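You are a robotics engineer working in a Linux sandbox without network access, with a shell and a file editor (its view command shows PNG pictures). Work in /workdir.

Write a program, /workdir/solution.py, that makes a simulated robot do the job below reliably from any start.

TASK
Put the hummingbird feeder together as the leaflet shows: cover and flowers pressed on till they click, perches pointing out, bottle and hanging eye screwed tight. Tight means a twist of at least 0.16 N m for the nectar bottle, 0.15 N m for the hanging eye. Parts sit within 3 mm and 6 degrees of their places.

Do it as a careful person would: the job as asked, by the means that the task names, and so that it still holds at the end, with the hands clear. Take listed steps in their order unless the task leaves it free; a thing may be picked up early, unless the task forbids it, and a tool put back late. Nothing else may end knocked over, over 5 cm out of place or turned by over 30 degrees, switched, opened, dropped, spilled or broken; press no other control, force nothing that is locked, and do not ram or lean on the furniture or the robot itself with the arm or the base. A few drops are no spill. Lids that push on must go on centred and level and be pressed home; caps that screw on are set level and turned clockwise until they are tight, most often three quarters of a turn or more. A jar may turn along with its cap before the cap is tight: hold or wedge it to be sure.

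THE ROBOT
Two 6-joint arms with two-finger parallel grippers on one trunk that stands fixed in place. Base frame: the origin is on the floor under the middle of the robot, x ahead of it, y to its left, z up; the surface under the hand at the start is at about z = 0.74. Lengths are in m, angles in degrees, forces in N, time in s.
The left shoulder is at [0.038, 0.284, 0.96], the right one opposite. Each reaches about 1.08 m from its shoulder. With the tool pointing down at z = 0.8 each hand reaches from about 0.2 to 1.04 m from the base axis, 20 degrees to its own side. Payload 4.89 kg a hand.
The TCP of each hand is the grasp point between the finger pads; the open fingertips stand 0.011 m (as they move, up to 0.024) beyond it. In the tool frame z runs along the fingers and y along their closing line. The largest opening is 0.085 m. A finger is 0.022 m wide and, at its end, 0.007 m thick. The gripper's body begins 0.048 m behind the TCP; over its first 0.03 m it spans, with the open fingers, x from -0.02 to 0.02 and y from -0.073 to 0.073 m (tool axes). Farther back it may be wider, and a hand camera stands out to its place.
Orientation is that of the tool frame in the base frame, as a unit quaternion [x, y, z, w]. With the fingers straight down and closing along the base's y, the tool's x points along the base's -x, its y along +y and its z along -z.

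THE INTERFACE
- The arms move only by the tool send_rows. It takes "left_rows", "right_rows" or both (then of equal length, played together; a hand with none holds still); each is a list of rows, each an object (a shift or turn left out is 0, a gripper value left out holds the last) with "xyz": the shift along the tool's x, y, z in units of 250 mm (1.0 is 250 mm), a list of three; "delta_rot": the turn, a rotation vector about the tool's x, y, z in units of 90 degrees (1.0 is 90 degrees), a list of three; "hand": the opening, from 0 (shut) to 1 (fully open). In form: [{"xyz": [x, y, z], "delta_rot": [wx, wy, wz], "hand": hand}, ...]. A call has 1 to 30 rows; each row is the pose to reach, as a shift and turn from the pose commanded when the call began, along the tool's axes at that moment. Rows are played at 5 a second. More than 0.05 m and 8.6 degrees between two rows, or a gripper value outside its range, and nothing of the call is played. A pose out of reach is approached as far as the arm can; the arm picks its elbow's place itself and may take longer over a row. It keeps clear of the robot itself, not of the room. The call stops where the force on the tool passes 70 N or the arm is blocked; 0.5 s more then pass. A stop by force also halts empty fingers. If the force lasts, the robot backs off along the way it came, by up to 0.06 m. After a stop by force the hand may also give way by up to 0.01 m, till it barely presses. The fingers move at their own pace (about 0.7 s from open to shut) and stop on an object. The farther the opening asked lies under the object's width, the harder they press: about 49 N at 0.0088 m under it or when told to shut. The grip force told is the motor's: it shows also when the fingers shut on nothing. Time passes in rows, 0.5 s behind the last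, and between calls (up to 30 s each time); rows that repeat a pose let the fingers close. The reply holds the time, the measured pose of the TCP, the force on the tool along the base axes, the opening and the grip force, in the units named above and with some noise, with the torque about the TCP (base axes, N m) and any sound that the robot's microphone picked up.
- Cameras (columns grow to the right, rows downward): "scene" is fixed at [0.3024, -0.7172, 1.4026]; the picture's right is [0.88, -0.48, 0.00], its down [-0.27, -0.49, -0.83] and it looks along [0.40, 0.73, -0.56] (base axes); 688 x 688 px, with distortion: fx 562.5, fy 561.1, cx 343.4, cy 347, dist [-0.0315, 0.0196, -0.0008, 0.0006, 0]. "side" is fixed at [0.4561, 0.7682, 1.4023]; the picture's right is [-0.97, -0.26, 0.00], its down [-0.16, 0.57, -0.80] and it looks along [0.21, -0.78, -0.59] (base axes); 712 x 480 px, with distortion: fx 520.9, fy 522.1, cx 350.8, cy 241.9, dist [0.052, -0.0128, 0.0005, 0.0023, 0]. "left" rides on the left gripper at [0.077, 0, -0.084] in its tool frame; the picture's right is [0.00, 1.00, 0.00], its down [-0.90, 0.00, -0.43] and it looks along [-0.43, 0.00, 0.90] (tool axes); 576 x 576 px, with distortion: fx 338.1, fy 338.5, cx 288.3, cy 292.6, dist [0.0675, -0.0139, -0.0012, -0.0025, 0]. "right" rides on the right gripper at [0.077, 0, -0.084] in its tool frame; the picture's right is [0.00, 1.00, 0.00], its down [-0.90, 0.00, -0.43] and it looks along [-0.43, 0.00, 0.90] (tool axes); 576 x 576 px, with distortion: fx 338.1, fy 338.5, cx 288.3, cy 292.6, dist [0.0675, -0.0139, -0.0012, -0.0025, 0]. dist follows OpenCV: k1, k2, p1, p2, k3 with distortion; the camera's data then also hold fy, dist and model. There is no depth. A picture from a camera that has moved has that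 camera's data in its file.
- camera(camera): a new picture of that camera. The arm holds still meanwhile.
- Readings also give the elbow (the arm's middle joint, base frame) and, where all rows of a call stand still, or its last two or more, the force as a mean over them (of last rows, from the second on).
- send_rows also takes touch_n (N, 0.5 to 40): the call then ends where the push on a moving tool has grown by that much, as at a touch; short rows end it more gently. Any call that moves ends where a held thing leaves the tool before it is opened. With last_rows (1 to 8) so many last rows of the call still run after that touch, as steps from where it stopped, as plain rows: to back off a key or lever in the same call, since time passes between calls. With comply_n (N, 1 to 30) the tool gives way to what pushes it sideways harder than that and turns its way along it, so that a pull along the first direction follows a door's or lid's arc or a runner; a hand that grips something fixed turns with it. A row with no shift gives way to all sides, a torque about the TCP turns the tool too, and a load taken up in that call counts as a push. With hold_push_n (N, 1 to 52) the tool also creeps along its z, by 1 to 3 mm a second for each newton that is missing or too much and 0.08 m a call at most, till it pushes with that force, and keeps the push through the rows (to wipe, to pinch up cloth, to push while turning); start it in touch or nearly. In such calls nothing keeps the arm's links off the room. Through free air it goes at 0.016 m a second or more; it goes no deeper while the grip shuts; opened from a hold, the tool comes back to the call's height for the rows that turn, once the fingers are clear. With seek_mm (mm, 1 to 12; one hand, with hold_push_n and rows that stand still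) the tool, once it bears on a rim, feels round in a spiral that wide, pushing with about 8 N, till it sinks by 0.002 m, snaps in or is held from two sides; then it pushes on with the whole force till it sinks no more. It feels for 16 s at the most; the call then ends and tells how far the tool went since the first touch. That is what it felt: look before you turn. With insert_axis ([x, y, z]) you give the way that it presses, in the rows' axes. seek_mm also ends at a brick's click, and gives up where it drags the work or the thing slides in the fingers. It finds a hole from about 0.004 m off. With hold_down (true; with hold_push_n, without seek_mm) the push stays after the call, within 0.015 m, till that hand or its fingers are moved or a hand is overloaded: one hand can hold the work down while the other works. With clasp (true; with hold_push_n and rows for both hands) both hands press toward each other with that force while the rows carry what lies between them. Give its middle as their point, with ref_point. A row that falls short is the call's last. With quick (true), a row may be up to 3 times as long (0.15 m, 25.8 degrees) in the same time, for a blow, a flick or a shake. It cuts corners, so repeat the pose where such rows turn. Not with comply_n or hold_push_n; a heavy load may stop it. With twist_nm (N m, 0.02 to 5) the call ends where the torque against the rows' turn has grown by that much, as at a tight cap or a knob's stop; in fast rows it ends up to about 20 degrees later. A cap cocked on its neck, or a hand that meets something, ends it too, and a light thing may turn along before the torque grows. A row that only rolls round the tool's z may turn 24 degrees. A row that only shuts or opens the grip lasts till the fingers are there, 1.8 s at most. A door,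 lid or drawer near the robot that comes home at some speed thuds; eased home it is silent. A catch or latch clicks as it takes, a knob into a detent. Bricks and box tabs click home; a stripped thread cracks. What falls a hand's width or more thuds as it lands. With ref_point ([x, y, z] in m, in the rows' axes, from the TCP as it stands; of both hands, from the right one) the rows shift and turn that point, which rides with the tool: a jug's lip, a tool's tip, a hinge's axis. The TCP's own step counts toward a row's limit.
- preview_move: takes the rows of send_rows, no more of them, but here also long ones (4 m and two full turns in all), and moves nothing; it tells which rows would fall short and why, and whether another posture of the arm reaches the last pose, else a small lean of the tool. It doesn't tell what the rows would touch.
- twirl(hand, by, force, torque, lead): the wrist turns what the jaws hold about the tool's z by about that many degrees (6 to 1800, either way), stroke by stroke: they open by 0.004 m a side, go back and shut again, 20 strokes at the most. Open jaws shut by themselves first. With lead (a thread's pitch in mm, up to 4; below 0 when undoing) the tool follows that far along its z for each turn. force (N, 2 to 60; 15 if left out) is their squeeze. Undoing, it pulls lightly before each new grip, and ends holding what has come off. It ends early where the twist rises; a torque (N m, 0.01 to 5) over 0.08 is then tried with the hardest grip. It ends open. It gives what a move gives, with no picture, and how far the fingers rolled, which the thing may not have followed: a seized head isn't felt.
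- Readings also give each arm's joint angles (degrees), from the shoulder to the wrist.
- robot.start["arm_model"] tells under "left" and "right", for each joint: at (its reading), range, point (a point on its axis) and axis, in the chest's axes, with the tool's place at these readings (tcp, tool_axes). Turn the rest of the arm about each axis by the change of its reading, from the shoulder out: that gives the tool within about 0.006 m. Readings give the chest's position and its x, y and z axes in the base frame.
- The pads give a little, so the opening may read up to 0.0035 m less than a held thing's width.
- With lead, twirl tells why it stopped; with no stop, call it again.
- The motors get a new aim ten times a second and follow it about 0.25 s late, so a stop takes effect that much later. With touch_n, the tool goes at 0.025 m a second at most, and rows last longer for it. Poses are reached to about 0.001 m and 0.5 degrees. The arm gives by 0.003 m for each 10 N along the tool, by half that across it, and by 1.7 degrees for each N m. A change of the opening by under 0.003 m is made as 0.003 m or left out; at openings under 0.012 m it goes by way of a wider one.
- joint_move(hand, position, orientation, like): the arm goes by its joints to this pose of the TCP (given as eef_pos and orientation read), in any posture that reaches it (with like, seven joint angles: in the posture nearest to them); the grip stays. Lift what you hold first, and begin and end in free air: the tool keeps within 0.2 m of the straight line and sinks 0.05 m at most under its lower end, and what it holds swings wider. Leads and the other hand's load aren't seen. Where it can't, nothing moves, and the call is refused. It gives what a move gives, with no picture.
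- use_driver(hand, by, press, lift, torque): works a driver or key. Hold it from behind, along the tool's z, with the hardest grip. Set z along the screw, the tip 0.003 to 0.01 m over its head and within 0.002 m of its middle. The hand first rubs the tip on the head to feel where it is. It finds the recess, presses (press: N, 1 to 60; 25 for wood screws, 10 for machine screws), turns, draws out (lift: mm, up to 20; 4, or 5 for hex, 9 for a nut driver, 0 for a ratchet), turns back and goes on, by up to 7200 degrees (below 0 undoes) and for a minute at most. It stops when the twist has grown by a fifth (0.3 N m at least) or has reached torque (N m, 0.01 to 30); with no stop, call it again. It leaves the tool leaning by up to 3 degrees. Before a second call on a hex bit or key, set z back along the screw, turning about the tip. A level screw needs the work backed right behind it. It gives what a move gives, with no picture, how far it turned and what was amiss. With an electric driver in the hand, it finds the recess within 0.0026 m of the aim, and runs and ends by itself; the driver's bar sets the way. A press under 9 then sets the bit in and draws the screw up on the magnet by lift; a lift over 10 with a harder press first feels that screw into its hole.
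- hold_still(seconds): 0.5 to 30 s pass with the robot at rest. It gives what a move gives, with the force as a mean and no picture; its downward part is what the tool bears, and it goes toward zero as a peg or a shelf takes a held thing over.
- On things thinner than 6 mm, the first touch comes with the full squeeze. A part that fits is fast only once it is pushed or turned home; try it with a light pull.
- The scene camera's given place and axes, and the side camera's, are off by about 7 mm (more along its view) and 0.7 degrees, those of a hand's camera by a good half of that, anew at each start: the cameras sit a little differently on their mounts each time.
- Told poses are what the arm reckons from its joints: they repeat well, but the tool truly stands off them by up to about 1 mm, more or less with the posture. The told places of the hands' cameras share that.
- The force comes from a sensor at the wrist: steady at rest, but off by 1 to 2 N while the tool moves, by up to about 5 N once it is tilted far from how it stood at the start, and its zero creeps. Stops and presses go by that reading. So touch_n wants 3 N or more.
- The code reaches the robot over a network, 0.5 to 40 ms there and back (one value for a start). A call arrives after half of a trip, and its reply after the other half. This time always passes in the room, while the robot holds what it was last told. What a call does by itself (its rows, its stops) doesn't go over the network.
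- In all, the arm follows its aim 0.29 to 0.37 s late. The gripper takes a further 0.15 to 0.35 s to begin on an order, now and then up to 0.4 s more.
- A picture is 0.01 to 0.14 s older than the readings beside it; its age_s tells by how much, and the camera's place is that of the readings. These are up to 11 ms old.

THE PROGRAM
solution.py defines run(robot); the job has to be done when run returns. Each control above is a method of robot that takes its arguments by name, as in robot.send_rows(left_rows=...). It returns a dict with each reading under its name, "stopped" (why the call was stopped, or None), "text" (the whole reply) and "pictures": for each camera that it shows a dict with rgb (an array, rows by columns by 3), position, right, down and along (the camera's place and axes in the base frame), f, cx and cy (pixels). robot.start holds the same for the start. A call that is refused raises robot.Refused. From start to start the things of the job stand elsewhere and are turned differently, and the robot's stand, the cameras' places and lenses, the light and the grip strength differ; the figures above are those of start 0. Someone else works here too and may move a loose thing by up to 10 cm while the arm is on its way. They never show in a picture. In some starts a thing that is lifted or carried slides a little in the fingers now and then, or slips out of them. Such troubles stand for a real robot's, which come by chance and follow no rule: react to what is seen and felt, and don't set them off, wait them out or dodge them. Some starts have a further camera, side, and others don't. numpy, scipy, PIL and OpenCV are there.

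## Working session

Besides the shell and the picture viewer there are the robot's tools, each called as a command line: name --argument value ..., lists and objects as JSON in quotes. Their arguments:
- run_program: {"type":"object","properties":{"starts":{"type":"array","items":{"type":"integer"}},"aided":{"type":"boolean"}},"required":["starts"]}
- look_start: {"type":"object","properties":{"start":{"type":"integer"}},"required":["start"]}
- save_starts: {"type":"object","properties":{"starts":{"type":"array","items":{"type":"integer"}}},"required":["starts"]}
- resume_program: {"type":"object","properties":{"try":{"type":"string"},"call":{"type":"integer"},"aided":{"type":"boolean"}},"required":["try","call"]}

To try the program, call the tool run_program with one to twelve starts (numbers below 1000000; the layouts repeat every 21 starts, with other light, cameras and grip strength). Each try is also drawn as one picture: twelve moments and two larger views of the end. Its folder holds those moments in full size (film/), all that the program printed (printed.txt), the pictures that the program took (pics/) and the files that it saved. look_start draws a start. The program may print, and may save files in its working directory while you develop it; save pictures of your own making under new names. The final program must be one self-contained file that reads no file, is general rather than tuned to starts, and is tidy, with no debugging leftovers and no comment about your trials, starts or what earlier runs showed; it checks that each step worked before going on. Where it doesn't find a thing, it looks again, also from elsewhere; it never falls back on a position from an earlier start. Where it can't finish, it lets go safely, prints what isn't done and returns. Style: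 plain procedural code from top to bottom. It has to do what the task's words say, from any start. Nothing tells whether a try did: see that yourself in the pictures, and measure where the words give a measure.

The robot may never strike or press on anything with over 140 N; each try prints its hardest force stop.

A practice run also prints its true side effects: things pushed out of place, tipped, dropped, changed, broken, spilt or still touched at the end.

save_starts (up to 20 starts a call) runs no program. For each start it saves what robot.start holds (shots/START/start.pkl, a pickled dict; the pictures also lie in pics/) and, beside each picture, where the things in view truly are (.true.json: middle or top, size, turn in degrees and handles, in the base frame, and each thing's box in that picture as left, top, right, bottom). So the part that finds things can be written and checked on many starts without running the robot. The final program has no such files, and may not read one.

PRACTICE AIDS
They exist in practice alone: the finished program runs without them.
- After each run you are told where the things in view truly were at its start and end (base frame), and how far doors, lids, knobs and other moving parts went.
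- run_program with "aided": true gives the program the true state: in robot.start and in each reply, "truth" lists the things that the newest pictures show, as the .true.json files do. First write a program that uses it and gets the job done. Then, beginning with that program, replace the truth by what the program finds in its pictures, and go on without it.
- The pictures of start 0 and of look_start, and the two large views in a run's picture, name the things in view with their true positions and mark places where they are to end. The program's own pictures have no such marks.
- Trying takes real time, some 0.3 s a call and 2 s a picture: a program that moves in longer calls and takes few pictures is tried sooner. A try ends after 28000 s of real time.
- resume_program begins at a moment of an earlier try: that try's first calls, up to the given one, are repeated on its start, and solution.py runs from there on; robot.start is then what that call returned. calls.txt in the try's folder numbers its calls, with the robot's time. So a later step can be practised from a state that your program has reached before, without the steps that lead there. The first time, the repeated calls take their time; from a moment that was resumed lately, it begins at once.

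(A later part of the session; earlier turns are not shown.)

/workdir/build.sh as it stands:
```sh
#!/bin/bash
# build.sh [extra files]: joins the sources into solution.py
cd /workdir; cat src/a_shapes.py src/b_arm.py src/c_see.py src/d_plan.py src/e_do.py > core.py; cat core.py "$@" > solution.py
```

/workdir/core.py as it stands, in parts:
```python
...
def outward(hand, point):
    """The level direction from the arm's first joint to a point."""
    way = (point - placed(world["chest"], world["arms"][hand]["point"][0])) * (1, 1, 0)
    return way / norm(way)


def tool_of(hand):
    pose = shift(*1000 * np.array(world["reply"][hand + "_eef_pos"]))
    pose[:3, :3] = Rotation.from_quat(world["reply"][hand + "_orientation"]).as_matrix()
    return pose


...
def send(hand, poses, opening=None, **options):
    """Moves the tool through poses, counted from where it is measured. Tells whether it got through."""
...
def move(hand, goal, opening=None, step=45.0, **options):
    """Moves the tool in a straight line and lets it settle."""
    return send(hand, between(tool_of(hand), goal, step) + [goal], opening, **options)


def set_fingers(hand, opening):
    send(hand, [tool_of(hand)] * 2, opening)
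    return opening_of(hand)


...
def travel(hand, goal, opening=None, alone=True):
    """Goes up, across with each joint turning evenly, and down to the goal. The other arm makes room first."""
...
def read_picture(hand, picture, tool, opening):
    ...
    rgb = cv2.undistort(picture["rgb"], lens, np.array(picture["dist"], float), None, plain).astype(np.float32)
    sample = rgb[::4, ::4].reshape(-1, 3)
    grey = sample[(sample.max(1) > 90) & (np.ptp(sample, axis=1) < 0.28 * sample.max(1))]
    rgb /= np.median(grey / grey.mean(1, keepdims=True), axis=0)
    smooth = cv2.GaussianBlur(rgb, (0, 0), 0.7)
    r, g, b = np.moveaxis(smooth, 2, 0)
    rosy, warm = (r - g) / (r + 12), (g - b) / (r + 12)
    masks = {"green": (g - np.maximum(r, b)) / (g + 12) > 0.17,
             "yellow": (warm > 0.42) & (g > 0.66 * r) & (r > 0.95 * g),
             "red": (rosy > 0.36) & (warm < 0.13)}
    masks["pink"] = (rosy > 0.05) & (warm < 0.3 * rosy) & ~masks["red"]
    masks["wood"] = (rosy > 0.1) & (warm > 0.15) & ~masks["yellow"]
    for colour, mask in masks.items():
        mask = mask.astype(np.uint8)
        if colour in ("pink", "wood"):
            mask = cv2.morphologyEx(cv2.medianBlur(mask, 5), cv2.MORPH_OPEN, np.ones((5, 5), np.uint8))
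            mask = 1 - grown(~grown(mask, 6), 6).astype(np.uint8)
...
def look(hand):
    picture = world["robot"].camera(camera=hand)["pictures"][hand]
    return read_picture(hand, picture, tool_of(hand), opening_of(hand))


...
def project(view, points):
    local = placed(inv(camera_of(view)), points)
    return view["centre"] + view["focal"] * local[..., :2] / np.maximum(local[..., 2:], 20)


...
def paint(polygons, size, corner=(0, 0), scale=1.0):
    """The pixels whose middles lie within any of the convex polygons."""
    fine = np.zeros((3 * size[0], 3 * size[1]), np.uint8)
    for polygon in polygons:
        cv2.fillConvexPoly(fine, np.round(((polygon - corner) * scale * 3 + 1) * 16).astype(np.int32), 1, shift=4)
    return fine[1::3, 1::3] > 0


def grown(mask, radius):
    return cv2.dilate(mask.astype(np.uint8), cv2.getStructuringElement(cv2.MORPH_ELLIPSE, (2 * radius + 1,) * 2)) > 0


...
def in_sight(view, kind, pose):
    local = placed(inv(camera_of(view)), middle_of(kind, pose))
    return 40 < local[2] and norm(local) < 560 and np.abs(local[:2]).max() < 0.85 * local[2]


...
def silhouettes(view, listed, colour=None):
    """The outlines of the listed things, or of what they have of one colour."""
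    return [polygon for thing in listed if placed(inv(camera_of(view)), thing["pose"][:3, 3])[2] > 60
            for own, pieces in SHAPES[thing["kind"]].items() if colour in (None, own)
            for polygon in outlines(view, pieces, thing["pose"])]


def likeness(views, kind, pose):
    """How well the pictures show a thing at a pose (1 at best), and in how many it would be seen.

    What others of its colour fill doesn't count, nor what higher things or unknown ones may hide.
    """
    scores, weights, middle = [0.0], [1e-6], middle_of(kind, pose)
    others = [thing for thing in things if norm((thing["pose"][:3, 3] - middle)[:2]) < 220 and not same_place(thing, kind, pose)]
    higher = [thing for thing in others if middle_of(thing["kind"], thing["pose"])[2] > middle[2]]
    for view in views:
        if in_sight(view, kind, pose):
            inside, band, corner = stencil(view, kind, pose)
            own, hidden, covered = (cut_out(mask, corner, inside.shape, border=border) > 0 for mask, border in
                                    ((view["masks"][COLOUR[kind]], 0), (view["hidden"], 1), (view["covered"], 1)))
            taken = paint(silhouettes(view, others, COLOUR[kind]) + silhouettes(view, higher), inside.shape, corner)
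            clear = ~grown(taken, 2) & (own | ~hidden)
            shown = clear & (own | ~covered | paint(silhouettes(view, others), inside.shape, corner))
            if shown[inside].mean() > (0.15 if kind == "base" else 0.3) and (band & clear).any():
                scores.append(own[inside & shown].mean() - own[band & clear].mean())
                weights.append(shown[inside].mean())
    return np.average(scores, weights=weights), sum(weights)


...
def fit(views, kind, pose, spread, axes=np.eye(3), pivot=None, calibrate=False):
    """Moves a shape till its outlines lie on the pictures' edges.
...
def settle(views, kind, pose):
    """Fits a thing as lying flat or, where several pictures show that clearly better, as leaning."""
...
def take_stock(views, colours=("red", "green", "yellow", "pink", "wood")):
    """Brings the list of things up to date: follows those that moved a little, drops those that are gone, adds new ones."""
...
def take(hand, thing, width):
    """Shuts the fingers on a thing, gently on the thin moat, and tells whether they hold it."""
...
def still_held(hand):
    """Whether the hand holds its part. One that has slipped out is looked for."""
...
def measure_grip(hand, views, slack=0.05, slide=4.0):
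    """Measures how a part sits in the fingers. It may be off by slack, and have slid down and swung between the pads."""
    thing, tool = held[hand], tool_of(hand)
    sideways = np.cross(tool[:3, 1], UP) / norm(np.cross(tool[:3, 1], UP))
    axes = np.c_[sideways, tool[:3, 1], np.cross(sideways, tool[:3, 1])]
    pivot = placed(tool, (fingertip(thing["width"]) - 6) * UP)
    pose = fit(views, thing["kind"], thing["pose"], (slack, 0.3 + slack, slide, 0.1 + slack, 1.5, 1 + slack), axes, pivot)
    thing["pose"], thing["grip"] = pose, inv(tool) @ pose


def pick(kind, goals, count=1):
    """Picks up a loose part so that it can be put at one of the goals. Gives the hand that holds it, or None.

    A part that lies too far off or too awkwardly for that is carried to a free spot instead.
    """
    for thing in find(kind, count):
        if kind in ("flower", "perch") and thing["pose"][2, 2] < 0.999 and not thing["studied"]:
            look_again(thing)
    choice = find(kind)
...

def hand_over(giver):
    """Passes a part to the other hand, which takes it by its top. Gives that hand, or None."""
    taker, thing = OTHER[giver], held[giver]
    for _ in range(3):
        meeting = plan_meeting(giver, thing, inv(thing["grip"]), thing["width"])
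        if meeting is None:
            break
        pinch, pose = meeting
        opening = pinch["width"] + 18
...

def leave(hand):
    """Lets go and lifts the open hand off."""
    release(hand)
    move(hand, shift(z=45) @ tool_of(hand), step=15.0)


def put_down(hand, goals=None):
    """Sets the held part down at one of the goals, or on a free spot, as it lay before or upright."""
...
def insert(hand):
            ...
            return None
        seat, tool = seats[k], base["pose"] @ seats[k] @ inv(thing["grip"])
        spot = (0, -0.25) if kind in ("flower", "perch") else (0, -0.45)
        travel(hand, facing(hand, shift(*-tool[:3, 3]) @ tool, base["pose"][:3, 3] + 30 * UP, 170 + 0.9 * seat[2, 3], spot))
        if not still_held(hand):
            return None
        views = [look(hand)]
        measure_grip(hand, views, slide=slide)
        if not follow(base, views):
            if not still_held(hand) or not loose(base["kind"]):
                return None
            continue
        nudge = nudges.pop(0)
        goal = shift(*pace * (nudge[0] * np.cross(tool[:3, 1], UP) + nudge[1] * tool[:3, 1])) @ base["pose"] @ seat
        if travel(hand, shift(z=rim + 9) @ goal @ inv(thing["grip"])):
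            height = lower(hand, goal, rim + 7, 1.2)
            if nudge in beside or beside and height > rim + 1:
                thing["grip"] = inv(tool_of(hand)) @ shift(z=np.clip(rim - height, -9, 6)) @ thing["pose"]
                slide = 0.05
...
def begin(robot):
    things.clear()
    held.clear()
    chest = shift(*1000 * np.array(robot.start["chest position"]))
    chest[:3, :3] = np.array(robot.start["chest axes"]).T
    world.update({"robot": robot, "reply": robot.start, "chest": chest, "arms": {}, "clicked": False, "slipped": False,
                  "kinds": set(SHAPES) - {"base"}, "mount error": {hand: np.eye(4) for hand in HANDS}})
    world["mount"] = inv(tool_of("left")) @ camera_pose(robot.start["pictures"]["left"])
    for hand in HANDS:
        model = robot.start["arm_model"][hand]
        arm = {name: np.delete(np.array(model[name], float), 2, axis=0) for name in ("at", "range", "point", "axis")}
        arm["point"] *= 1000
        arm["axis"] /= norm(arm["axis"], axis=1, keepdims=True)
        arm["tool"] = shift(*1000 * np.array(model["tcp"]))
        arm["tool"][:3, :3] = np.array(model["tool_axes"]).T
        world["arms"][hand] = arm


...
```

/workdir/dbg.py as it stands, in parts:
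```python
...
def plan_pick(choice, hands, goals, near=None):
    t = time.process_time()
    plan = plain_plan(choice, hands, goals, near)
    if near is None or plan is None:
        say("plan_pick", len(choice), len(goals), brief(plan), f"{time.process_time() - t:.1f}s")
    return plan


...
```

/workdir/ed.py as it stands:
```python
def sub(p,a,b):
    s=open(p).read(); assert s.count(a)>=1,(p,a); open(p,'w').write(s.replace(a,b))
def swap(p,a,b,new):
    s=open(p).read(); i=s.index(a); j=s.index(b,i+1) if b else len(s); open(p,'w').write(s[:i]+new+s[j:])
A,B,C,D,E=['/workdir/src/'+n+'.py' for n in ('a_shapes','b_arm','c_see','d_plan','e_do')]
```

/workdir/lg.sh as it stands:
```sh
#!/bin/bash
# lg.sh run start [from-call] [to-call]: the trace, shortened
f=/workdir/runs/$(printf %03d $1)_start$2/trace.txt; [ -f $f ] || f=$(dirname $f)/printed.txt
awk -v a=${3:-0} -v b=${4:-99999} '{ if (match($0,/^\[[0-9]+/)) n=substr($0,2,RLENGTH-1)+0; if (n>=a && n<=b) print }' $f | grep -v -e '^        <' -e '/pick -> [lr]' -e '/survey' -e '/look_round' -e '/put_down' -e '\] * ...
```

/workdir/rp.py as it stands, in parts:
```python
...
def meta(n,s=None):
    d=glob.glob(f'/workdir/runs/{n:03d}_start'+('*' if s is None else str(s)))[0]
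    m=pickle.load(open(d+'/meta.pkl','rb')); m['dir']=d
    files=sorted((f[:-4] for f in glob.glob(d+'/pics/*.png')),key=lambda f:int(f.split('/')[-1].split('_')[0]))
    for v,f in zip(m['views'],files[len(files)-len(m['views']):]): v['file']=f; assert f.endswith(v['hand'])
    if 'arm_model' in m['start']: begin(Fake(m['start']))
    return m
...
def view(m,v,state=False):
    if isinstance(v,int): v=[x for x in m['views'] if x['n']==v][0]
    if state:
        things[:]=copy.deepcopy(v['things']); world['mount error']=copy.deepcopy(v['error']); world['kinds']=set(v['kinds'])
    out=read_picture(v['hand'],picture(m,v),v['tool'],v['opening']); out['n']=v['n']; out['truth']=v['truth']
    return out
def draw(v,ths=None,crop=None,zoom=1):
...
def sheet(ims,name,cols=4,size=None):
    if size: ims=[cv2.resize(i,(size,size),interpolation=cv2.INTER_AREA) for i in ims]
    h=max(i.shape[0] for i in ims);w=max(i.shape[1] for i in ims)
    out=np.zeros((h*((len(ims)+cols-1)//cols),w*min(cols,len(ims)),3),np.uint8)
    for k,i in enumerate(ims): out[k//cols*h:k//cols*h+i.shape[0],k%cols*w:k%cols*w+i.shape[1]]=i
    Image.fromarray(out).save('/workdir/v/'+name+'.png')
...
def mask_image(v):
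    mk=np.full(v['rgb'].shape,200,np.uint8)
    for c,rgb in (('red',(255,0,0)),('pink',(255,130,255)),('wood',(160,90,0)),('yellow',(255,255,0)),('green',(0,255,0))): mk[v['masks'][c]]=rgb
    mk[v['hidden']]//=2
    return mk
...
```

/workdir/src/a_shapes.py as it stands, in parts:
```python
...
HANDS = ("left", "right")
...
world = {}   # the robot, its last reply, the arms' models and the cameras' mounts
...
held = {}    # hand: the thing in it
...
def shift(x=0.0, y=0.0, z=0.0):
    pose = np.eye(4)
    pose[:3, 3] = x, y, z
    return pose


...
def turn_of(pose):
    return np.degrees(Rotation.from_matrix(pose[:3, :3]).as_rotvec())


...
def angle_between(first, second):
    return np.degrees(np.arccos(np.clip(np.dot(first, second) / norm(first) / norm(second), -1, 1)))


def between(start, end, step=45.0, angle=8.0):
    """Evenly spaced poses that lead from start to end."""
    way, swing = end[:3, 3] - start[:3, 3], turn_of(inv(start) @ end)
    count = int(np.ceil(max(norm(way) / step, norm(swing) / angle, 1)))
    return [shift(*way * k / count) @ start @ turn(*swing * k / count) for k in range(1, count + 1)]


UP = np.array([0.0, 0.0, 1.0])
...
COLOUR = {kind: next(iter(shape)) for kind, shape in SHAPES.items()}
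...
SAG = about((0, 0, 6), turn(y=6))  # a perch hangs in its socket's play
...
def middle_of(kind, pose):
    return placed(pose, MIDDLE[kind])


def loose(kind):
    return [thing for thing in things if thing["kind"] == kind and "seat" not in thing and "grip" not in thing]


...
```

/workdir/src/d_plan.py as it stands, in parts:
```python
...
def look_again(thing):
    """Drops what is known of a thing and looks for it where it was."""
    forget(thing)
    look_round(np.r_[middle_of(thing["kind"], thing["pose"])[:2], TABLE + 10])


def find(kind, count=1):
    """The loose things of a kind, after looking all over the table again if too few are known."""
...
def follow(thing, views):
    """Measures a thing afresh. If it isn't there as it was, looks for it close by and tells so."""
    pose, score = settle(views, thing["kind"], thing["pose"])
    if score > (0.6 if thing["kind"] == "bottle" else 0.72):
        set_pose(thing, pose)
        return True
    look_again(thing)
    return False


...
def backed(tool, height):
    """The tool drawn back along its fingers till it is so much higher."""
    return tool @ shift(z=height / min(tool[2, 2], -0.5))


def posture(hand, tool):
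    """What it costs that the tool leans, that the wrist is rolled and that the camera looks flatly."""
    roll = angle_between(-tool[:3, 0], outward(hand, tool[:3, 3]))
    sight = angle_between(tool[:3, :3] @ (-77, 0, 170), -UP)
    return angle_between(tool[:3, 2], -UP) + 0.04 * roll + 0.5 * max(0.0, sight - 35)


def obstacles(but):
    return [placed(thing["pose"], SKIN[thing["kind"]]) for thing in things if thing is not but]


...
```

View /workdir/v/a.png

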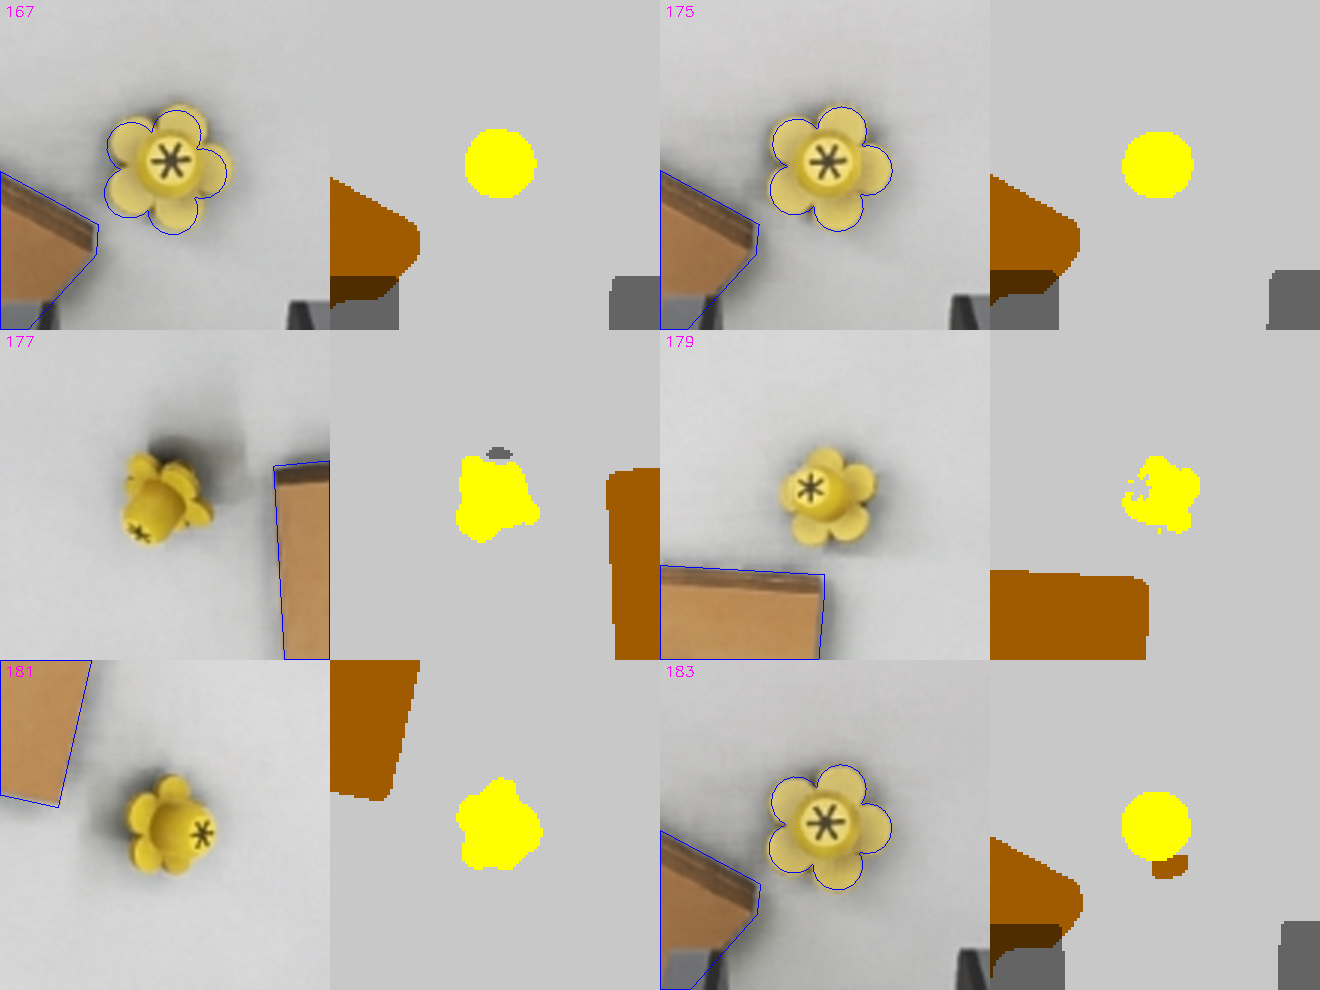

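```bash
cd /workdir && cat > t.py <<'E'
from rp import *
import sys
def chans(v):
    r,g,b=np.moveaxis(cv2.GaussianBlur(v['rgb'],(0,0),.7),2,0)
    return (r-g)/(r+12),(g-b)/(r+12),r,g,b
for run,s in ((29,11),(29,2),(29,4),(29,7),(29,13),(29,15),(28,0),(28,3),(28,9),(29,10)):
    m=meta(run,s); acc={'flower':[],'wood':[],'red':[],'bottle':[]}
    for vv in m['views'][8:60:2]:
        v=view(m,vv,True); rosy,warm,r,g,b=chans(v)
        for t in things:
            key={'flower':'flower','flower holder':'wood','bottle holder':'wood','base':'red','cover':'red','bottle':'bottle'}.get(t['kind'])
            if key and in_sight(v,t['kind'],t['pose']) and likeness([v],t['kind'],t['pose'])[0]>0.3:
                mk=~grown(~paint(silhouettes(v,[t],COLOUR[t['kind']]),(576,576)),2)&~v['hidden']
                oth=paint(silhouettes(v,[o for o in things if o is not t and (o['kind']!='base' or key!='flower')]),(576,576))
                mk&=~grown(oth,3)
                if mk.sum()>50: acc[key].append([np.percentile(warm[mk],15),np.percentile(warm[mk],85),np.percentile((rosy/np.maximum(warm,.01))[mk],15),np.percentile((rosy/np.maximum(warm,.01))[mk],85),np.percentile(rosy[mk],15)])
    f,w,rd=np.array(acc['flower']),np.array(acc['wood']),np.array(acc['red'])
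    print(run,s,'flower warm15 min %.2f med %.2f ratio85 max %.2f med %.2f'%(f[:,0].min(),np.median(f[:,0]),f[:,3].max(),np.median(f[:,3])),'| wood warm85 max %.2f ratio15 min %.2f med %.2f'%(w[:,1].max(),w[:,2].min(),np.median(w[:,2])),'| red rosy15 min %.2f med %.2f'%(rd[:,4].min(),np.median(rd[:,4])),flush=True)
E
python t.py
```

```text
29 11 flower warm15 min 0.34 med 0.52 ratio85 max 0.41 med 0.34 | wood warm85 max 0.27 ratio15 min 0.59 med 0.74 | red rosy15 min 0.35 med 0.69
29 2 flower warm15 min 0.41 med 0.54 ratio85 max 0.49 med 0.34 | wood warm85 max 0.27 ratio15 min 0.65 med 0.80 | red rosy15 min 0.50 med 0.67
29 4 flower warm15 min 0.43 med 0.54 ratio85 max 0.48 med 0.37 | wood warm85 max 0.27 ratio15 min 0.64 med 0.67 | red rosy15 min 0.65 med 0.68
29 7 flower warm15 min 0.26 med 0.53 ratio85 max 0.45 med 0.33 | wood warm85 max 0.27 ratio15 min 0.59 med 0.70 | red rosy15 min 0.21 med 0.66
29 13 flower warm15 min 0.43 med 0.55 ratio85 max 0.44 med 0.33 | wood warm85 max 0.27 ratio15 min 0.61 med 0.77 | red rosy15 min 0.53 med 0.67
29 15 flower warm15 min 0.36 med 0.56 ratio85 max 0.56 med 0.30 | wood warm85 max 0.28 ratio15 min 0.55 med 0.62 | red rosy15 min 0.47 med 0.65
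28 0 flower warm15 min 0.45 med 0.57 ratio85 max 0.47 med 0.36 | wood warm85 max 0.28 ratio15 min 0.65 med 0.77 | red rosy15 min 0.58 med 0.68
28 3 flower warm15 min 0.42 med 0.56 ratio85 max 0.49 med 0.34 | wood warm85 max 0.28 ratio15 min 0.64 med 0.73 | red rosy15 min 0.03 med 0.64
28 9 flower warm15 min 0.39 med 0.54 ratio85 max 0.42 med 0.35 | wood warm85 max 0.26 ratio15 min 0.74 med 0.83 | red rosy15 min 0.60 med 0.68
29 10 flower warm15 min 0.44 med 0.53 ratio85 max 0.63 med 0.37 | wood warm85 max 0.26 ratio15 min 0.69 med 0.82 | red rosy15 min 0.58 med 0.67
```

```bash
cd /workdir && for s in 4 7 13 6 5; do echo "--- $s"; ./lg.sh 29 $s 85 | grep -e '!!' -e 'False' -e 'None $' -e look_round -e put_down | grep -v -e 'heard: snap' -e 'forget' -e 'screw_by' -e site_basin| cut -c1-140 | head -24; done
```

```text
--- 4
[92|172s] !! stopped in row 4 (left hand): the held thing left the tool; the commanded pose is now the measured one []
[93|175s] look_round [868.9 230.3 750.]
[99|186s] /pick -> None 
[118|218s] !! stopped in row 4 (left hand): the held thing left the tool; the commanded pose is now the measured one []
[146|270s] !! stopped in row 9 (right hand): the held thing left the tool; the commanded pose is now the measured one []
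[147|273s] look_round [710.3 10.2 750.]
[154|290s] /insert -> None 
[198|384s] put_down left
[202|392s] /pick -> None 
[202|392s] look_round [570. -160. 750.]
[260|501s] !! stopped in row 4 (left hand): the held thing left the tool; the commanded pose is now the measured one []
[261|504s] look_round [804.7 66.6 750.]
[267|513s] /insert -> None 
[273|522s] !! stopped in row 4 (left hand): the held thing left the tool; the commanded pose is now the measured one []
[274|525s] look_round [722.5 334.6 750.]
[280|538s] /pick -> None 
[301|573s] !! stopped in row 6 (left hand): the held thing left the tool; the commanded pose is now the measured one []
[302|576s] look_round [706.6 177.1 750.]
[308|585s] /insert -> None 
--- 7
[98|180s] !! stopped in row 4 (left hand): the held thing left the tool; the commanded pose is now the measured one []
[100|185s] look_round [601.2 -399.2 750.]
[155|294s] !! stopped in row 16 (right hand): the force on the tool changed by as much as was asked; the commanded pose now lies on the row'
[219|432s] !! stopped in row 15 (left hand): the held thing left the tool; the commanded pose is now the measured one []
[220|436s] look_round [705.2 -41.1 750.]
[227|454s] /insert -> None 
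[249|505s] !! stopped in row 13 (left hand): the held thing left the tool; the commanded pose is now the measured one ['heard: thud']
[250|509s] look_round [599.2 18. 750.]
[256|520s] /hand_over -> None 
[256|520s] /pick -> None 
[273|554s] /insert -> None 
[273|554s] put_down right
[278|568s] look_round [640.5 23.3 750.]
[292|598s] !! stopped in row 7 (left hand): the held thing left the tool; the commanded pose is now the measured one []
[293|602s] look_round [622.2 -161.5 750.]
[300|619s] /insert -> None 
[317|649s] /insert -> None 
[317|649s] put_down left
[322|662s] look_round [623.1 8.6 750.]
[351|735s] put_down left
[356|751s] /pick -> None 
--- 13
[100|182s] !! stopped in row 4 (left hand): the held thing left the tool; the commanded pose is now the measured one []
[102|185s] look_round [939.8 -412.9 750.]
[174|314s] !! stopped in row 16 (right hand): the force on the tool changed by as much as was asked; the commanded pose now lies on the row'
[236|442s] /insert -> None 
[236|442s] put_down left
[240|450s] look_round [560. 50. 750.]
[263|502s] look_round [982.1 -342.9 750.]
[269|514s] follow <bottle [982.1 -342.9 768.] z[1.0, 0.03, -0.0]> -> False like[0.0, 0.0] err[24.1 -4.9 -0.] tilt90
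[269|514s] /pick -> None 
--- 6
[104|199s] !! stopped in row 4 (left hand): the held thing left the tool; the commanded pose is now the measured one []
[187|353s] take left <perch [637.1 -56.4 754.]> 12 -> False opening 0.0
[189|356s] look_round [637.1 -56.4 750.]
[196|373s] /pick -> None 
[255|485s] put_down left
[259|495s] /pick -> None 
--- 5
[104|203s] !! stopped in row 4 (left hand): the held thing left the tool; the commanded pose is now the measured one []
[167|316s] take right <flower [955.3 -247.1 751.2]> 12.80 -> False opening 0.0
[169|318s] look_round [955.3 -247.1 750.]
[175|330s] /pick -> None 
```

```bash
cd /workdir && ./lg.sh 29 7 227 325 | cut -c1-160 | grep -v "forget"; echo; ./lg.sh 29 13 205 275 | cut -c1-160 | grep -v forget
```

```text
[227|454s] add <perch [600.2 44.8 745.3] z[0.53, -0.19, -0.83]> -> True 0.80 err[1.2 0.8 0.3] tilt146
[227|454s] /insert -> None 
[227|454s] === MOUNT perch cpu 25 
[227|454s] plan_pick 2 2 (left <perch [974.7 382.8 754.]> pinch(w12 low0 l15) 28) 1.8s
[230|466s] follow <perch [975.2 382.6 754.]> -> True like[0.88, 0.97] err[-0.8 -0.4 -0.]
[233|472s] take left <perch [975.2 382.6 754.]> 12 -> True opening 12.0
[236|478s] measure_grip perch moved [-0. 1.3 -0.4] [0.1 -0.5 -0.4] [0.81, 0.61] err[-0.5 -0.5 0.6] tilt1
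[236|478s] follow <base [562.6 -190.2 763.5]> -> True like[0.95, 0.8] err[-1.4 -0.2 0.]
[238|485s] lower left [531.5 -127.4 759.] 19 1.20 -> 0.55 load[0.9, 0.0]
[238|485s] /insert -> [-70. 0. 19.] 
[242|492s] follow <base [563.3 -190.7 763.5]> -> True like[0.97, 0.78] err[-0.7 -0.7 0.]
[242|492s] === MOUNT perch cpu 27 
[242|492s] plan_pick 1 1 (left <perch [600.2 44.8 745.3] z[0.53, -0.19, -0.83]> pinch(w8 low1 l45) 24) 2.5s
[244|497s] follow <perch [598.2 43.4 745.3] z[0.53, -0.19, -0.83]> -> True like[0.88, 0.99] err[-0.8 -0.6 0.3] tilt146
[247|503s] take left <perch [598.2 43.4 745.3] z[0.53, -0.19, -0.83]> 8 -> True opening 7.9
[248|505s] hand_over left
[249|505s] !! stopped in row 13 (left hand): the held thing left the tool; the commanded pose is now the measured one ['heard: thud']
[250|509s] look_round [599.2 18. 750.]
[256|520s] add <perch [619.6 -37. 745.3] z[-0.52, 0.19, -0.83]> -> True 0.83 err[-1.4 -0. 0.3] tilt146
[256|520s] /hand_over -> None 
[256|520s] /pick -> None 
[256|520s] === MOUNT perch cpu 32 
[256|520s] plan_pick 1 1 (left <perch [619.6 -37. 745.3] z[-0.52, 0.19, -0.83]> pinch(w8 low1 l45) 24) 2.8s
[258|527s] follow <perch [619.7 -36.8 745.3] z[-0.52, 0.19, -0.83]> -> True like[0.93, 1.0] err[-1.3 0.2 0.3] tilt146
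[261|534s] take left <perch [619.7 -36.8 745.3] z[-0.52, 0.19, -0.83]> 8 -> True opening 7.9
[262|536s] hand_over left
[267|545s] measure_grip perch moved [-0.8 -0.5 -0.6] [0.6 -0.9 2.2] [0.86, 1.59] err[-0.5 0.1 0.6] tilt68
[270|551s] take right <perch [640.5 4.1 856.6] z[-0.01, -0.93, 0.37]> 12 -> True opening 12.0
[273|554s] measure_grip perch moved [-0.2 -0. -0.3] [-0.3 0.9 1.1] [0.85, 0.72] err[-0.3 -0.1 0.6] tilt68
[273|554s] /hand_over -> right 
[273|554s] /insert -> None 
[273|554s] put_down right
[276|565s] lower right [628.1 35.6 740.] 13 2.00 -> 0.77 load[0.8, 0.0]
[278|568s] look_round [640.5 23.3 750.]
[285|586s] add <perch [640.4 22.1 754.]> -> True 0.82 err[-0.6 0.1 -0.]
[285|586s] === MOUNT perch cpu 37 
[285|586s] plan_pick 1 1 (left <perch [640.4 22.1 754.]> pinch(w12 low0 l0) 28) 0.1s
[287|591s] follow <perch [639.9 22.2 754.]> -> True like[0.91, 0.99] err[-1.1 0.2 -0.]
[290|597s] take left <perch [639.9 22.2 754.]> 12 -> True opening 12.0
[292|598s] !! stopped in row 7 (left hand): the held thing left the tool; the commanded pose is now the measured one []
[293|602s] look_round [622.2 -161.5 750.]
[300|619s] add <perch [646.7 -12.8 753.4] z[-0.95, 0.32, 0.0]> -> True 0.76 err[1.7 0.2 0.4] tilt90
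[300|619s] /insert -> None 
[300|619s] === MOUNT perch cpu 40 
[300|619s] plan_pick 1 1 (right <perch [646.7 -12.8 753.4] z[-0.95, 0.32, 0.0]> pinch(w6 low1 l20) 22) 0.1s
[302|623s] follow <perch [646.1 -12.5 753.4] z[-0.95, 0.31, 0.0]> -> True like[0.85, 1.0] err[1.1 0.5 0.4] tilt90
[305|629s] take right <perch [646.1 -12.5 753.4] z[-0.95, 0.31, 0.0]> 6 -> True opening 6.0
[306|631s] hand_over right
[311|640s] measure_grip perch moved [0. -0.3 -0.8] [2.4 2.7 2.6] [0.76, 1.69] err[-0.3 0.6 0.4] tilt44
[314|646s] take left <perch [640.7 13.6 849.4] z[0.04, 0.74, 0.68]> 12 -> True opening 12.5
[317|649s] measure_grip perch moved [0.4 -1.1 -0.1] [0.3 2.1 1.3] [0.87, 0.82] err[-0.8 0.3 0.6] tilt44
[317|649s] /hand_over -> left 
[317|649s] /insert -> None 
[317|649s] put_down left
[320|659s] lower left [610.7 -3.8 740.] 13 2.00 -> 0.42 load[0.4, 0.03]
[322|662s] look_round [623.1 8.6 750.]

[206|380s] lower left [617.8 -221.7 759.] 19 1.20 -> 0.03 load[1.9, 0.01]
[206|380s] /insert -> [-0. -70. 19.] 
[210|385s] follow <base [562.7 -178.7 763.5]> -> True like[0.98, 0.8] err[0.7 0.3 0.]
[210|385s] === MOUNT perch cpu 21 
[210|385s] plan_pick 2 2 (left <perch [734.6 318.1 754.]> pinch(w12 low0 l0) 28) 0.2s
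[212|389s] follow <perch [734.1 318.6 754.]> -> True like[0.88, 0.99] err[0.1 0.6 0.]
[215|394s] take left <perch [734.1 318.6 754.]> 12 -> True opening 12.0
[218|400s] measure_grip perch moved [0. 0.1 -0.2] [-0. 0.3 0.1] [0.81, 0.47] err[0.8 1. 0.6]
[218|400s] follow <base [562.6 -178.5 763.5]> -> True like[0.95, 0.8] err[0.6 0.5 0.]
[220|406s] lower left [519.5 -233.6 759.] 19 1.20 -> 0.52 load[1.3, 0.02]
[220|406s] /insert -> [-70. 0. 19.] 
[224|413s] follow <base [563. -178.2 763.5]> -> True like[0.97, 0.78] err[1. 0.8 0.]
[224|413s] === MOUNT perch cpu 22 
[224|413s] plan_pick 1 1 (left <perch [995. 409.1 754.]> pinch(w12 low0 l15) 28) 0.4s
[226|418s] follow <perch [995. 409.1 754.]> -> True like[0.86, 0.99] err[1. 1.1 -0.]
[229|424s] take left <perch [995. 409.1 754.]> 12 -> True opening 12.0
[233|435s] measure_grip perch moved [2.6 0.7 -7.2] [-0.1 5.4 0.3] [0.73, 0.64] err[-0. 0.5 8.2]
[233|435s] follow <base [562.8 -178. 763.5]> -> True like[0.98, 0.74] err[0.8 1. 0.]
[235|441s] lower left [605.9 -122.8 759.] 19 1.20 -> 6.15 load[1.7, 0.02]
[236|442s] /insert -> None 
[236|442s] put_down left
[238|448s] lower left [575.2 41.2 740.] 13 2.00 -> 9.04 load[1.1, 0.03]
[240|450s] look_round [560. 50. 750.]
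[246|461s] add <perch [561. 49.2 754.]> -> True 0.82 err[1. 0.2 0.]
[246|461s] === MOUNT perch cpu 24 
[246|461s] plan_pick 1 1 (left <perch [561. 49.2 754.]> pinch(w12 low0 l0) 28) 0.1s
[248|466s] follow <perch [560.9 49.3 754.]> -> True like[0.93, 1.0] err[0.9 0.3 0.]
[251|472s] take left <perch [560.9 49.3 754.]> 12 -> True opening 12.0
[254|477s] measure_grip perch moved [0.4 -0.1 1.5] [-0. 2.8 0.3] [0.83, 0.57] err[-0.4 -0.1 -1.3]
[254|477s] follow <base [561.6 -179.2 763.5]> -> True like[0.94, 0.74] err[0.6 0.8 0.]
[256|484s] lower left [605. -124.3 759.] 19 1.20 -> -2.06 load[1.8, 0.01]
[256|484s] /insert -> [70. 0. 19.] 
[260|491s] follow <base [562.1 -180.1 763.5]> -> True like[0.96, 0.77] err[1.1 -0.1 0.]
[260|491s] === MOUNT bottle cpu 25 
[260|491s] plan_pick 1 24 (right <bottle [982.1 -342.9 768.] z[1.0, 0.03, -0.0]> pinch(w56 low1 l75) 72) 0.6s
[263|502s] look_round [982.1 -342.9 750.]
[269|514s] add <bottle [956.9 -337.9 768.] z[1.0, 0.05, 0.0]> -> True 0.86 err[-1.1 0.1 0.] tilt90
[269|514s] follow <bottle [982.1 -342.9 768.] z[1.0, 0.03, -0.0]> -> False like[0.0, 0.0] err[24.1 -4.9 -0.] tilt90
[269|514s] /pick -> None 
[269|514s] === MOUNT bottle cpu 26 
[269|514s] plan_pick 1 24 (right <bottle [956.9 -337.9 768.] z[1.0, 0.05, 0.0]> pinch(w56 low1 l90) 72) 0.5s
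[271|518s] follow <bottle [958.2 -340.1 768.] z[1.0, 0.0, 0.0]> -> True like[0.81, 0.99] err[0.2 -2.1 0.] tilt90
[274|525s] take right <bottle [958.2 -340.1 768.] z[1.0, 0.0, 0.0]> 56 -> True opening 56.4
[275|526s] hand_over right
```

```bash
cd /workdir && cat > t.py <<'E'
from rp import *
m=meta(29,13); ims=[]
for c in (233,254):
    c=min((v['n'] for v in m['views']),key=lambda k:abs(k-c))
    v=view(m,c,True)
    h=[t for t in things if 'grip' in t][0]
    p=project(v,middle_of('perch',h['pose']))
    x,y=p.astype(int); cr=(max(x-110,0),max(y-110,0),x+110,y+110)
    ims.append(draw(v,[h],crop=cr,zoom=2)); 
    held.clear(); held[v['hand']]=h
    world['reply']={v['hand']+'_eef_pos':v['tool'][:3,3]/1000, v['hand']+'_orientation':Rotation.from_matrix(v['tool'][:3,:3]).as_quat()}
    measure_grip(v['hand'],[v])
    ims.append(draw(v,[h],crop=cr,zoom=2)); 
    mk=mask_image(v); 
    for e in v['edges']['green'][0]: mk[int(e[1]),int(e[0])]=(0,0,255)
    ims.append(cv2.resize(mk[cr[1]:cr[3],cr[0]:cr[2]],None,fx=2,fy=2,interpolation=0))
sheet(ims,'a',3,440)
E
python t.py
```

```text
(no output)
```

View /workdir/v/a.png

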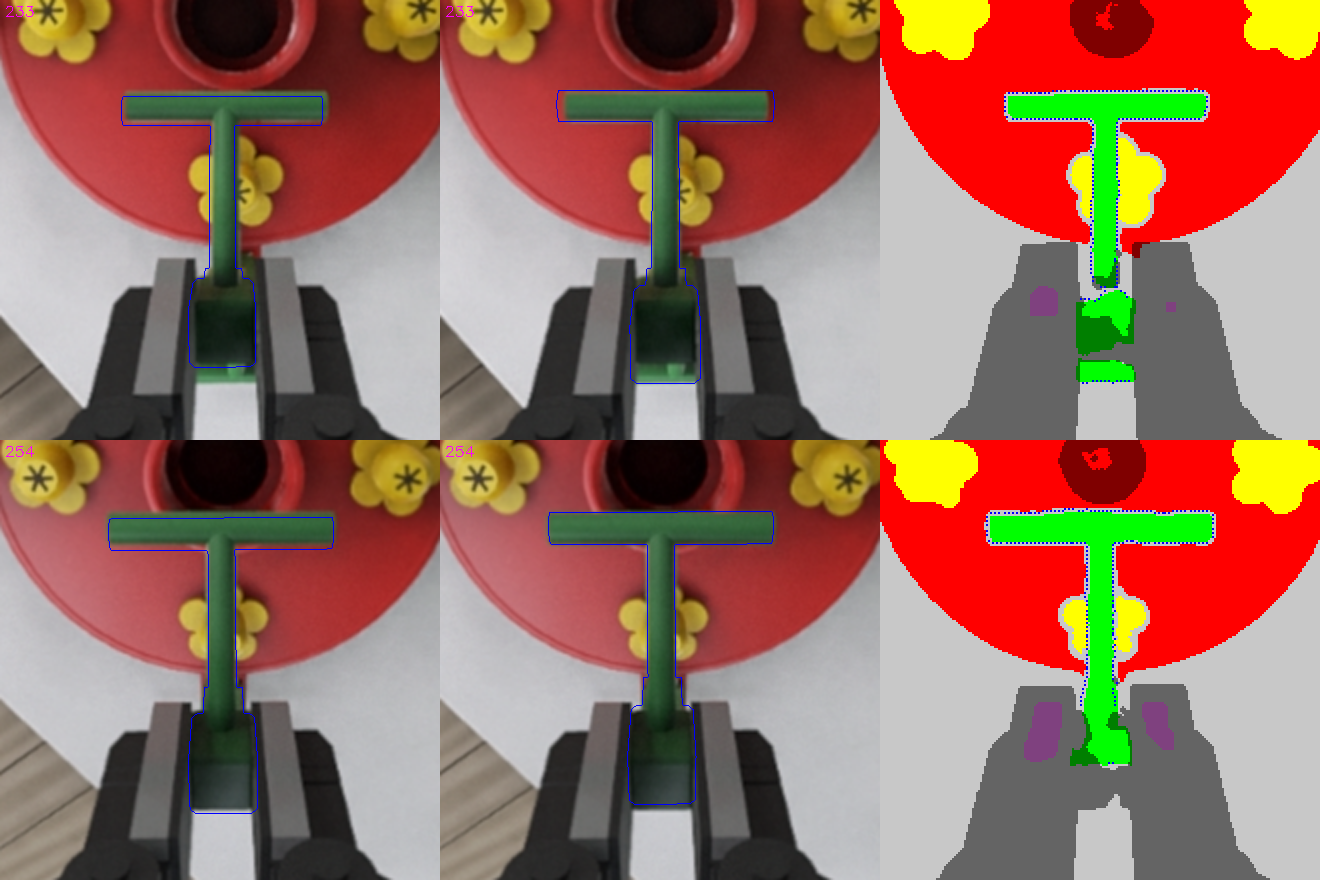

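```bash
cd /workdir && cat > q.py <<'E'
from ed import *
sub(C,'''"yellow": (warm > 0.42) & (g > 0.66 * r) & (r > 0.95 * g),''','''"yellow": ((warm > 0.42) & (g > 0.66 * r) | (warm > 0.25) & (rosy < 0.42 * warm)) & (r > 0.95 * g),''')
sub(C,'''def likeness(views, kind, pose):''','''def apart_from_others(views, thing):
    """The views without the edges that other things of the same colour make."""
    colour, others, kept = COLOUR[thing["kind"]], [other for other in things if other is not thing], []
    for view in views:
        points, normals = view["edges"][colour]
        taken = grown(paint(silhouettes(view, others, colour), view["hidden"].shape), 3)[tuple(points.T[::-1].astype(int))]
        kept.append(view | {"edges": view["edges"] | {colour: (points[~taken], normals[~taken])}})
    return kept


def likeness(views, kind, pose):''')
sub(D,'''    pose, score = settle(views, thing["kind"], thing["pose"])
    if score > (0.6''','''    pose, score = settle(apart_from_others(views, thing), thing["kind"], thing["pose"])
    if score > (0.6''')
sub(E,'''    pose = fit(views, thing["kind"], thing["pose"], (slack, 0.3 + slack, slide, 0.1 + slack, 1.5, 1 + slack), axes, pivot)
''','''    spread = (slack, 0.3 + slack, slide, 0.1 + slack, 1.5, 1 + slack)
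    pose = fit(apart_from_others(views, thing), thing["kind"], thing["pose"], spread, axes, pivot)
''')
swap(D,'def posture(hand','def obstacles','''def posture(hand, tool):
    """What it costs that the tool leans, that the wrist is rolled, that the camera looks flatly and that it failed so before."""
    roll = angle_between(-tool[:3, 0], outward(hand, tool[:3, 3]))
    sight = angle_between(tool[:3, :3] @ (-77, 0, 170), -UP)
    failures = sum(norm(pose[:3, 3] - tool[:3, 3]) < 30 and pose[:3, 0] @ tool[:3, 0] > 0.6 for pose in world["in vain"])
    return angle_between(tool[:3, 2], -UP) + 0.04 * roll + 0.5 * max(0.0, sight - 35) + 30 * failures


''')
swap(E,'def pick(kind','def hand_over','''def close_in(plan, goals):
    """Brings the open hand over the thing of a plan and looks again. Gives the plan for how it lies now, or None."""
    for _ in range(4):
        hand, thing, pinch, opening = plan
        aimed = thing["pose"] @ pinch["pose"]
        if not travel(hand, backed(aimed, 68), opening):
            return None
        views = [look(hand)]
        if not follow(thing, views):
            return None
        take_stock(views)
        plan = plan_pick([thing], [hand], goals, aimed)
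        if plan is None:
            return None
        tool = thing["pose"] @ plan[2]["pose"]
        if norm(tool[:3, 3] - aimed[:3, 3]) < 20 and norm(turn_of(inv(aimed) @ tool)) < 25:
            return plan
    return None


def grasp(hand, thing, pinch, opening):
    """Lowers the open fingers round a thing, takes it and lifts it. If that fails, looks for it again and tells so."""
    tool = thing["pose"] @ pinch["pose"]
    send(hand, between(tool_of(hand), backed(tool, 62)) + [backed(tool, 45), backed(tool, 32), backed(tool, 32)], opening)
    move(hand, tool, step=4.0, touch_n=8)
    if norm(tool_of(hand)[:3, 3] - tool[:3, 3]) > 3 or not take(hand, thing, pinch["width"]):
        set_fingers(hand, opening)
        move(hand, backed(tool, 68))
        look_again(thing)
        return False
    thing["lay"] = -thing["pose"][2, :3]
    move(hand, shift(z=25) @ tool, step=10.0)
    return True


def pick(kind, goals, count=1):
    """Picks up a loose part so that it can be put at one of the goals. Gives the hand that holds it, or None.

    A part that lies too far off or too awkwardly for that is carried to a free spot instead.
    """
    for thing in find(kind, count):
        if kind in ("flower", "perch") and thing["pose"][2, 2] < 0.999 and not thing["studied"]:
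            look_again(thing)
    choice = find(kind)
    plan = plan_pick(choice, HANDS, goals)
    if plan is None:
        goals, world["in vain"] = [], []
        plan = plan_pick(choice, HANDS, goals)
    if plan is None:
        for thing in choice:
            look_again(thing)
        return None
    aimed = plan[1]["pose"] @ plan[2]["pose"]
    plan = close_in(plan, goals)
    if plan is None or not grasp(*plan):
        world["in vain"].append(aimed)
        return None
    hand, _, pinch, _ = plan
    if not goals:
        put_down(hand)
    if not still_held(hand):
        return None
    return hand_over(hand) if pinch["low"] else hand


''')
sub(E,'''        if not follow(base, views):
            if not still_held(hand) or not loose(base["kind"]):''','''        if not follow(base, views):
            world["in vain"].append(tool)
            if not still_held(hand) or not loose(base["kind"]):''')
sub(E,'''    leave(hand)
    thing["seat"] = seat @ SAG''','''    leave(hand)
    world["in vain"] = []
    thing["seat"] = seat @ SAG''')
sub(E,'''"clicked": False, "slipped": False,
''','''"clicked": False, "slipped": False,
                  "in vain": [],
''')
sub(E,'''"in vain": [],
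                  "kinds"''','''"in vain": [], "kinds"''')
E
python q.py && ./build.sh dbg.py && python --version && cat v4.py && python t.py && python - <<'E'
from rp import *
m=meta(29,11)
for c in (167,175,183):
    v=view(m,c,True)
    t=min(loose('flower'),key=lambda t:norm(t['pose'][:2,3]-(864,-80)))
    print(settle(apart_from_others([v],t),'flower',t['pose'])[1])
E
```

```text
Python 3.13.15
import sys,time
from rp import *
np.set_printoptions(precision=1,suppress=True)
N={'nectar basin': 'basin', 'feeder cover': 'cover', 'feeding flower': 'flower', 'perch': 'perch', 'nectar bottle': 'bottle','ant moat': 'moat', 'hanging eye': 'eye', 'flower holder': 'flower holder', 'bottle holder': 'bottle holder'}
for a in sys.argv[1:]:
    r,s=map(int,a.split(':')); m=meta(r,s)
    k=[i for i,v in enumerate(m['views']) if 'calibrate' not in v['stack'] and i>8][0]
    world['mount error']=copy.deepcopy(m['views'][k]['error'])
    vs=[view(m,v) for v in m['views'][:8]]; things.clear()
    t=time.process_time(); take_stock(vs); t=time.process_time()-t
    tru={tuple(x['centre']):x for v in vs for x in v['truth'] or [] if x['name'] in N}
    out=[]
    for th in things:
        mm=middle_of(th['kind'],th['pose']); o=min(tru.values(),key=lambda o:norm(np.array(o['centre'])*1000-mm))
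        tilt=angle_between(th['pose'][:3,2],UP); e=mm-np.array(o['centre'])*1000
        if N[o['name']]!=th['kind'] or abs(tilt-o['tilt'])>5 or norm(e)>4: out.append((th['kind'],mm,round(tilt),o['name'],o['tilt'],e,round(th['score'],2)))
    print(a,f'{t:.0f}s',len(things),len(tru),out)
0.9386848058832917
0.9571671223285602
0.9520276128070944
```

```bash
cd /workdir && (python v4.py 29:2 29:4 29:5 29:6 29:7 > o1.txt 2>&1 &  python v4.py 29:8 29:10 29:11 29:13 29:15 > o2.txt 2>&1; wait); cat o1.txt o2.txt | cut -c1-260
```

```text
29:2 4s 15 15 []
29:4 5s 15 15 []
29:5 4s 15 15 []
29:6 4s 15 15 []
29:7 3s 15 15 []
29:8 4s 15 15 []
29:10 4s 15 15 []
29:11 4s 15 15 []
29:13 5s 15 15 []
29:15 5s 15 15 [('bottle', array([ 897. , -218.4,  768. ]), 90, 'nectar bottle', 96, array([ 0. ,  0.6, -4. ]), np.float64(0.77))]
```

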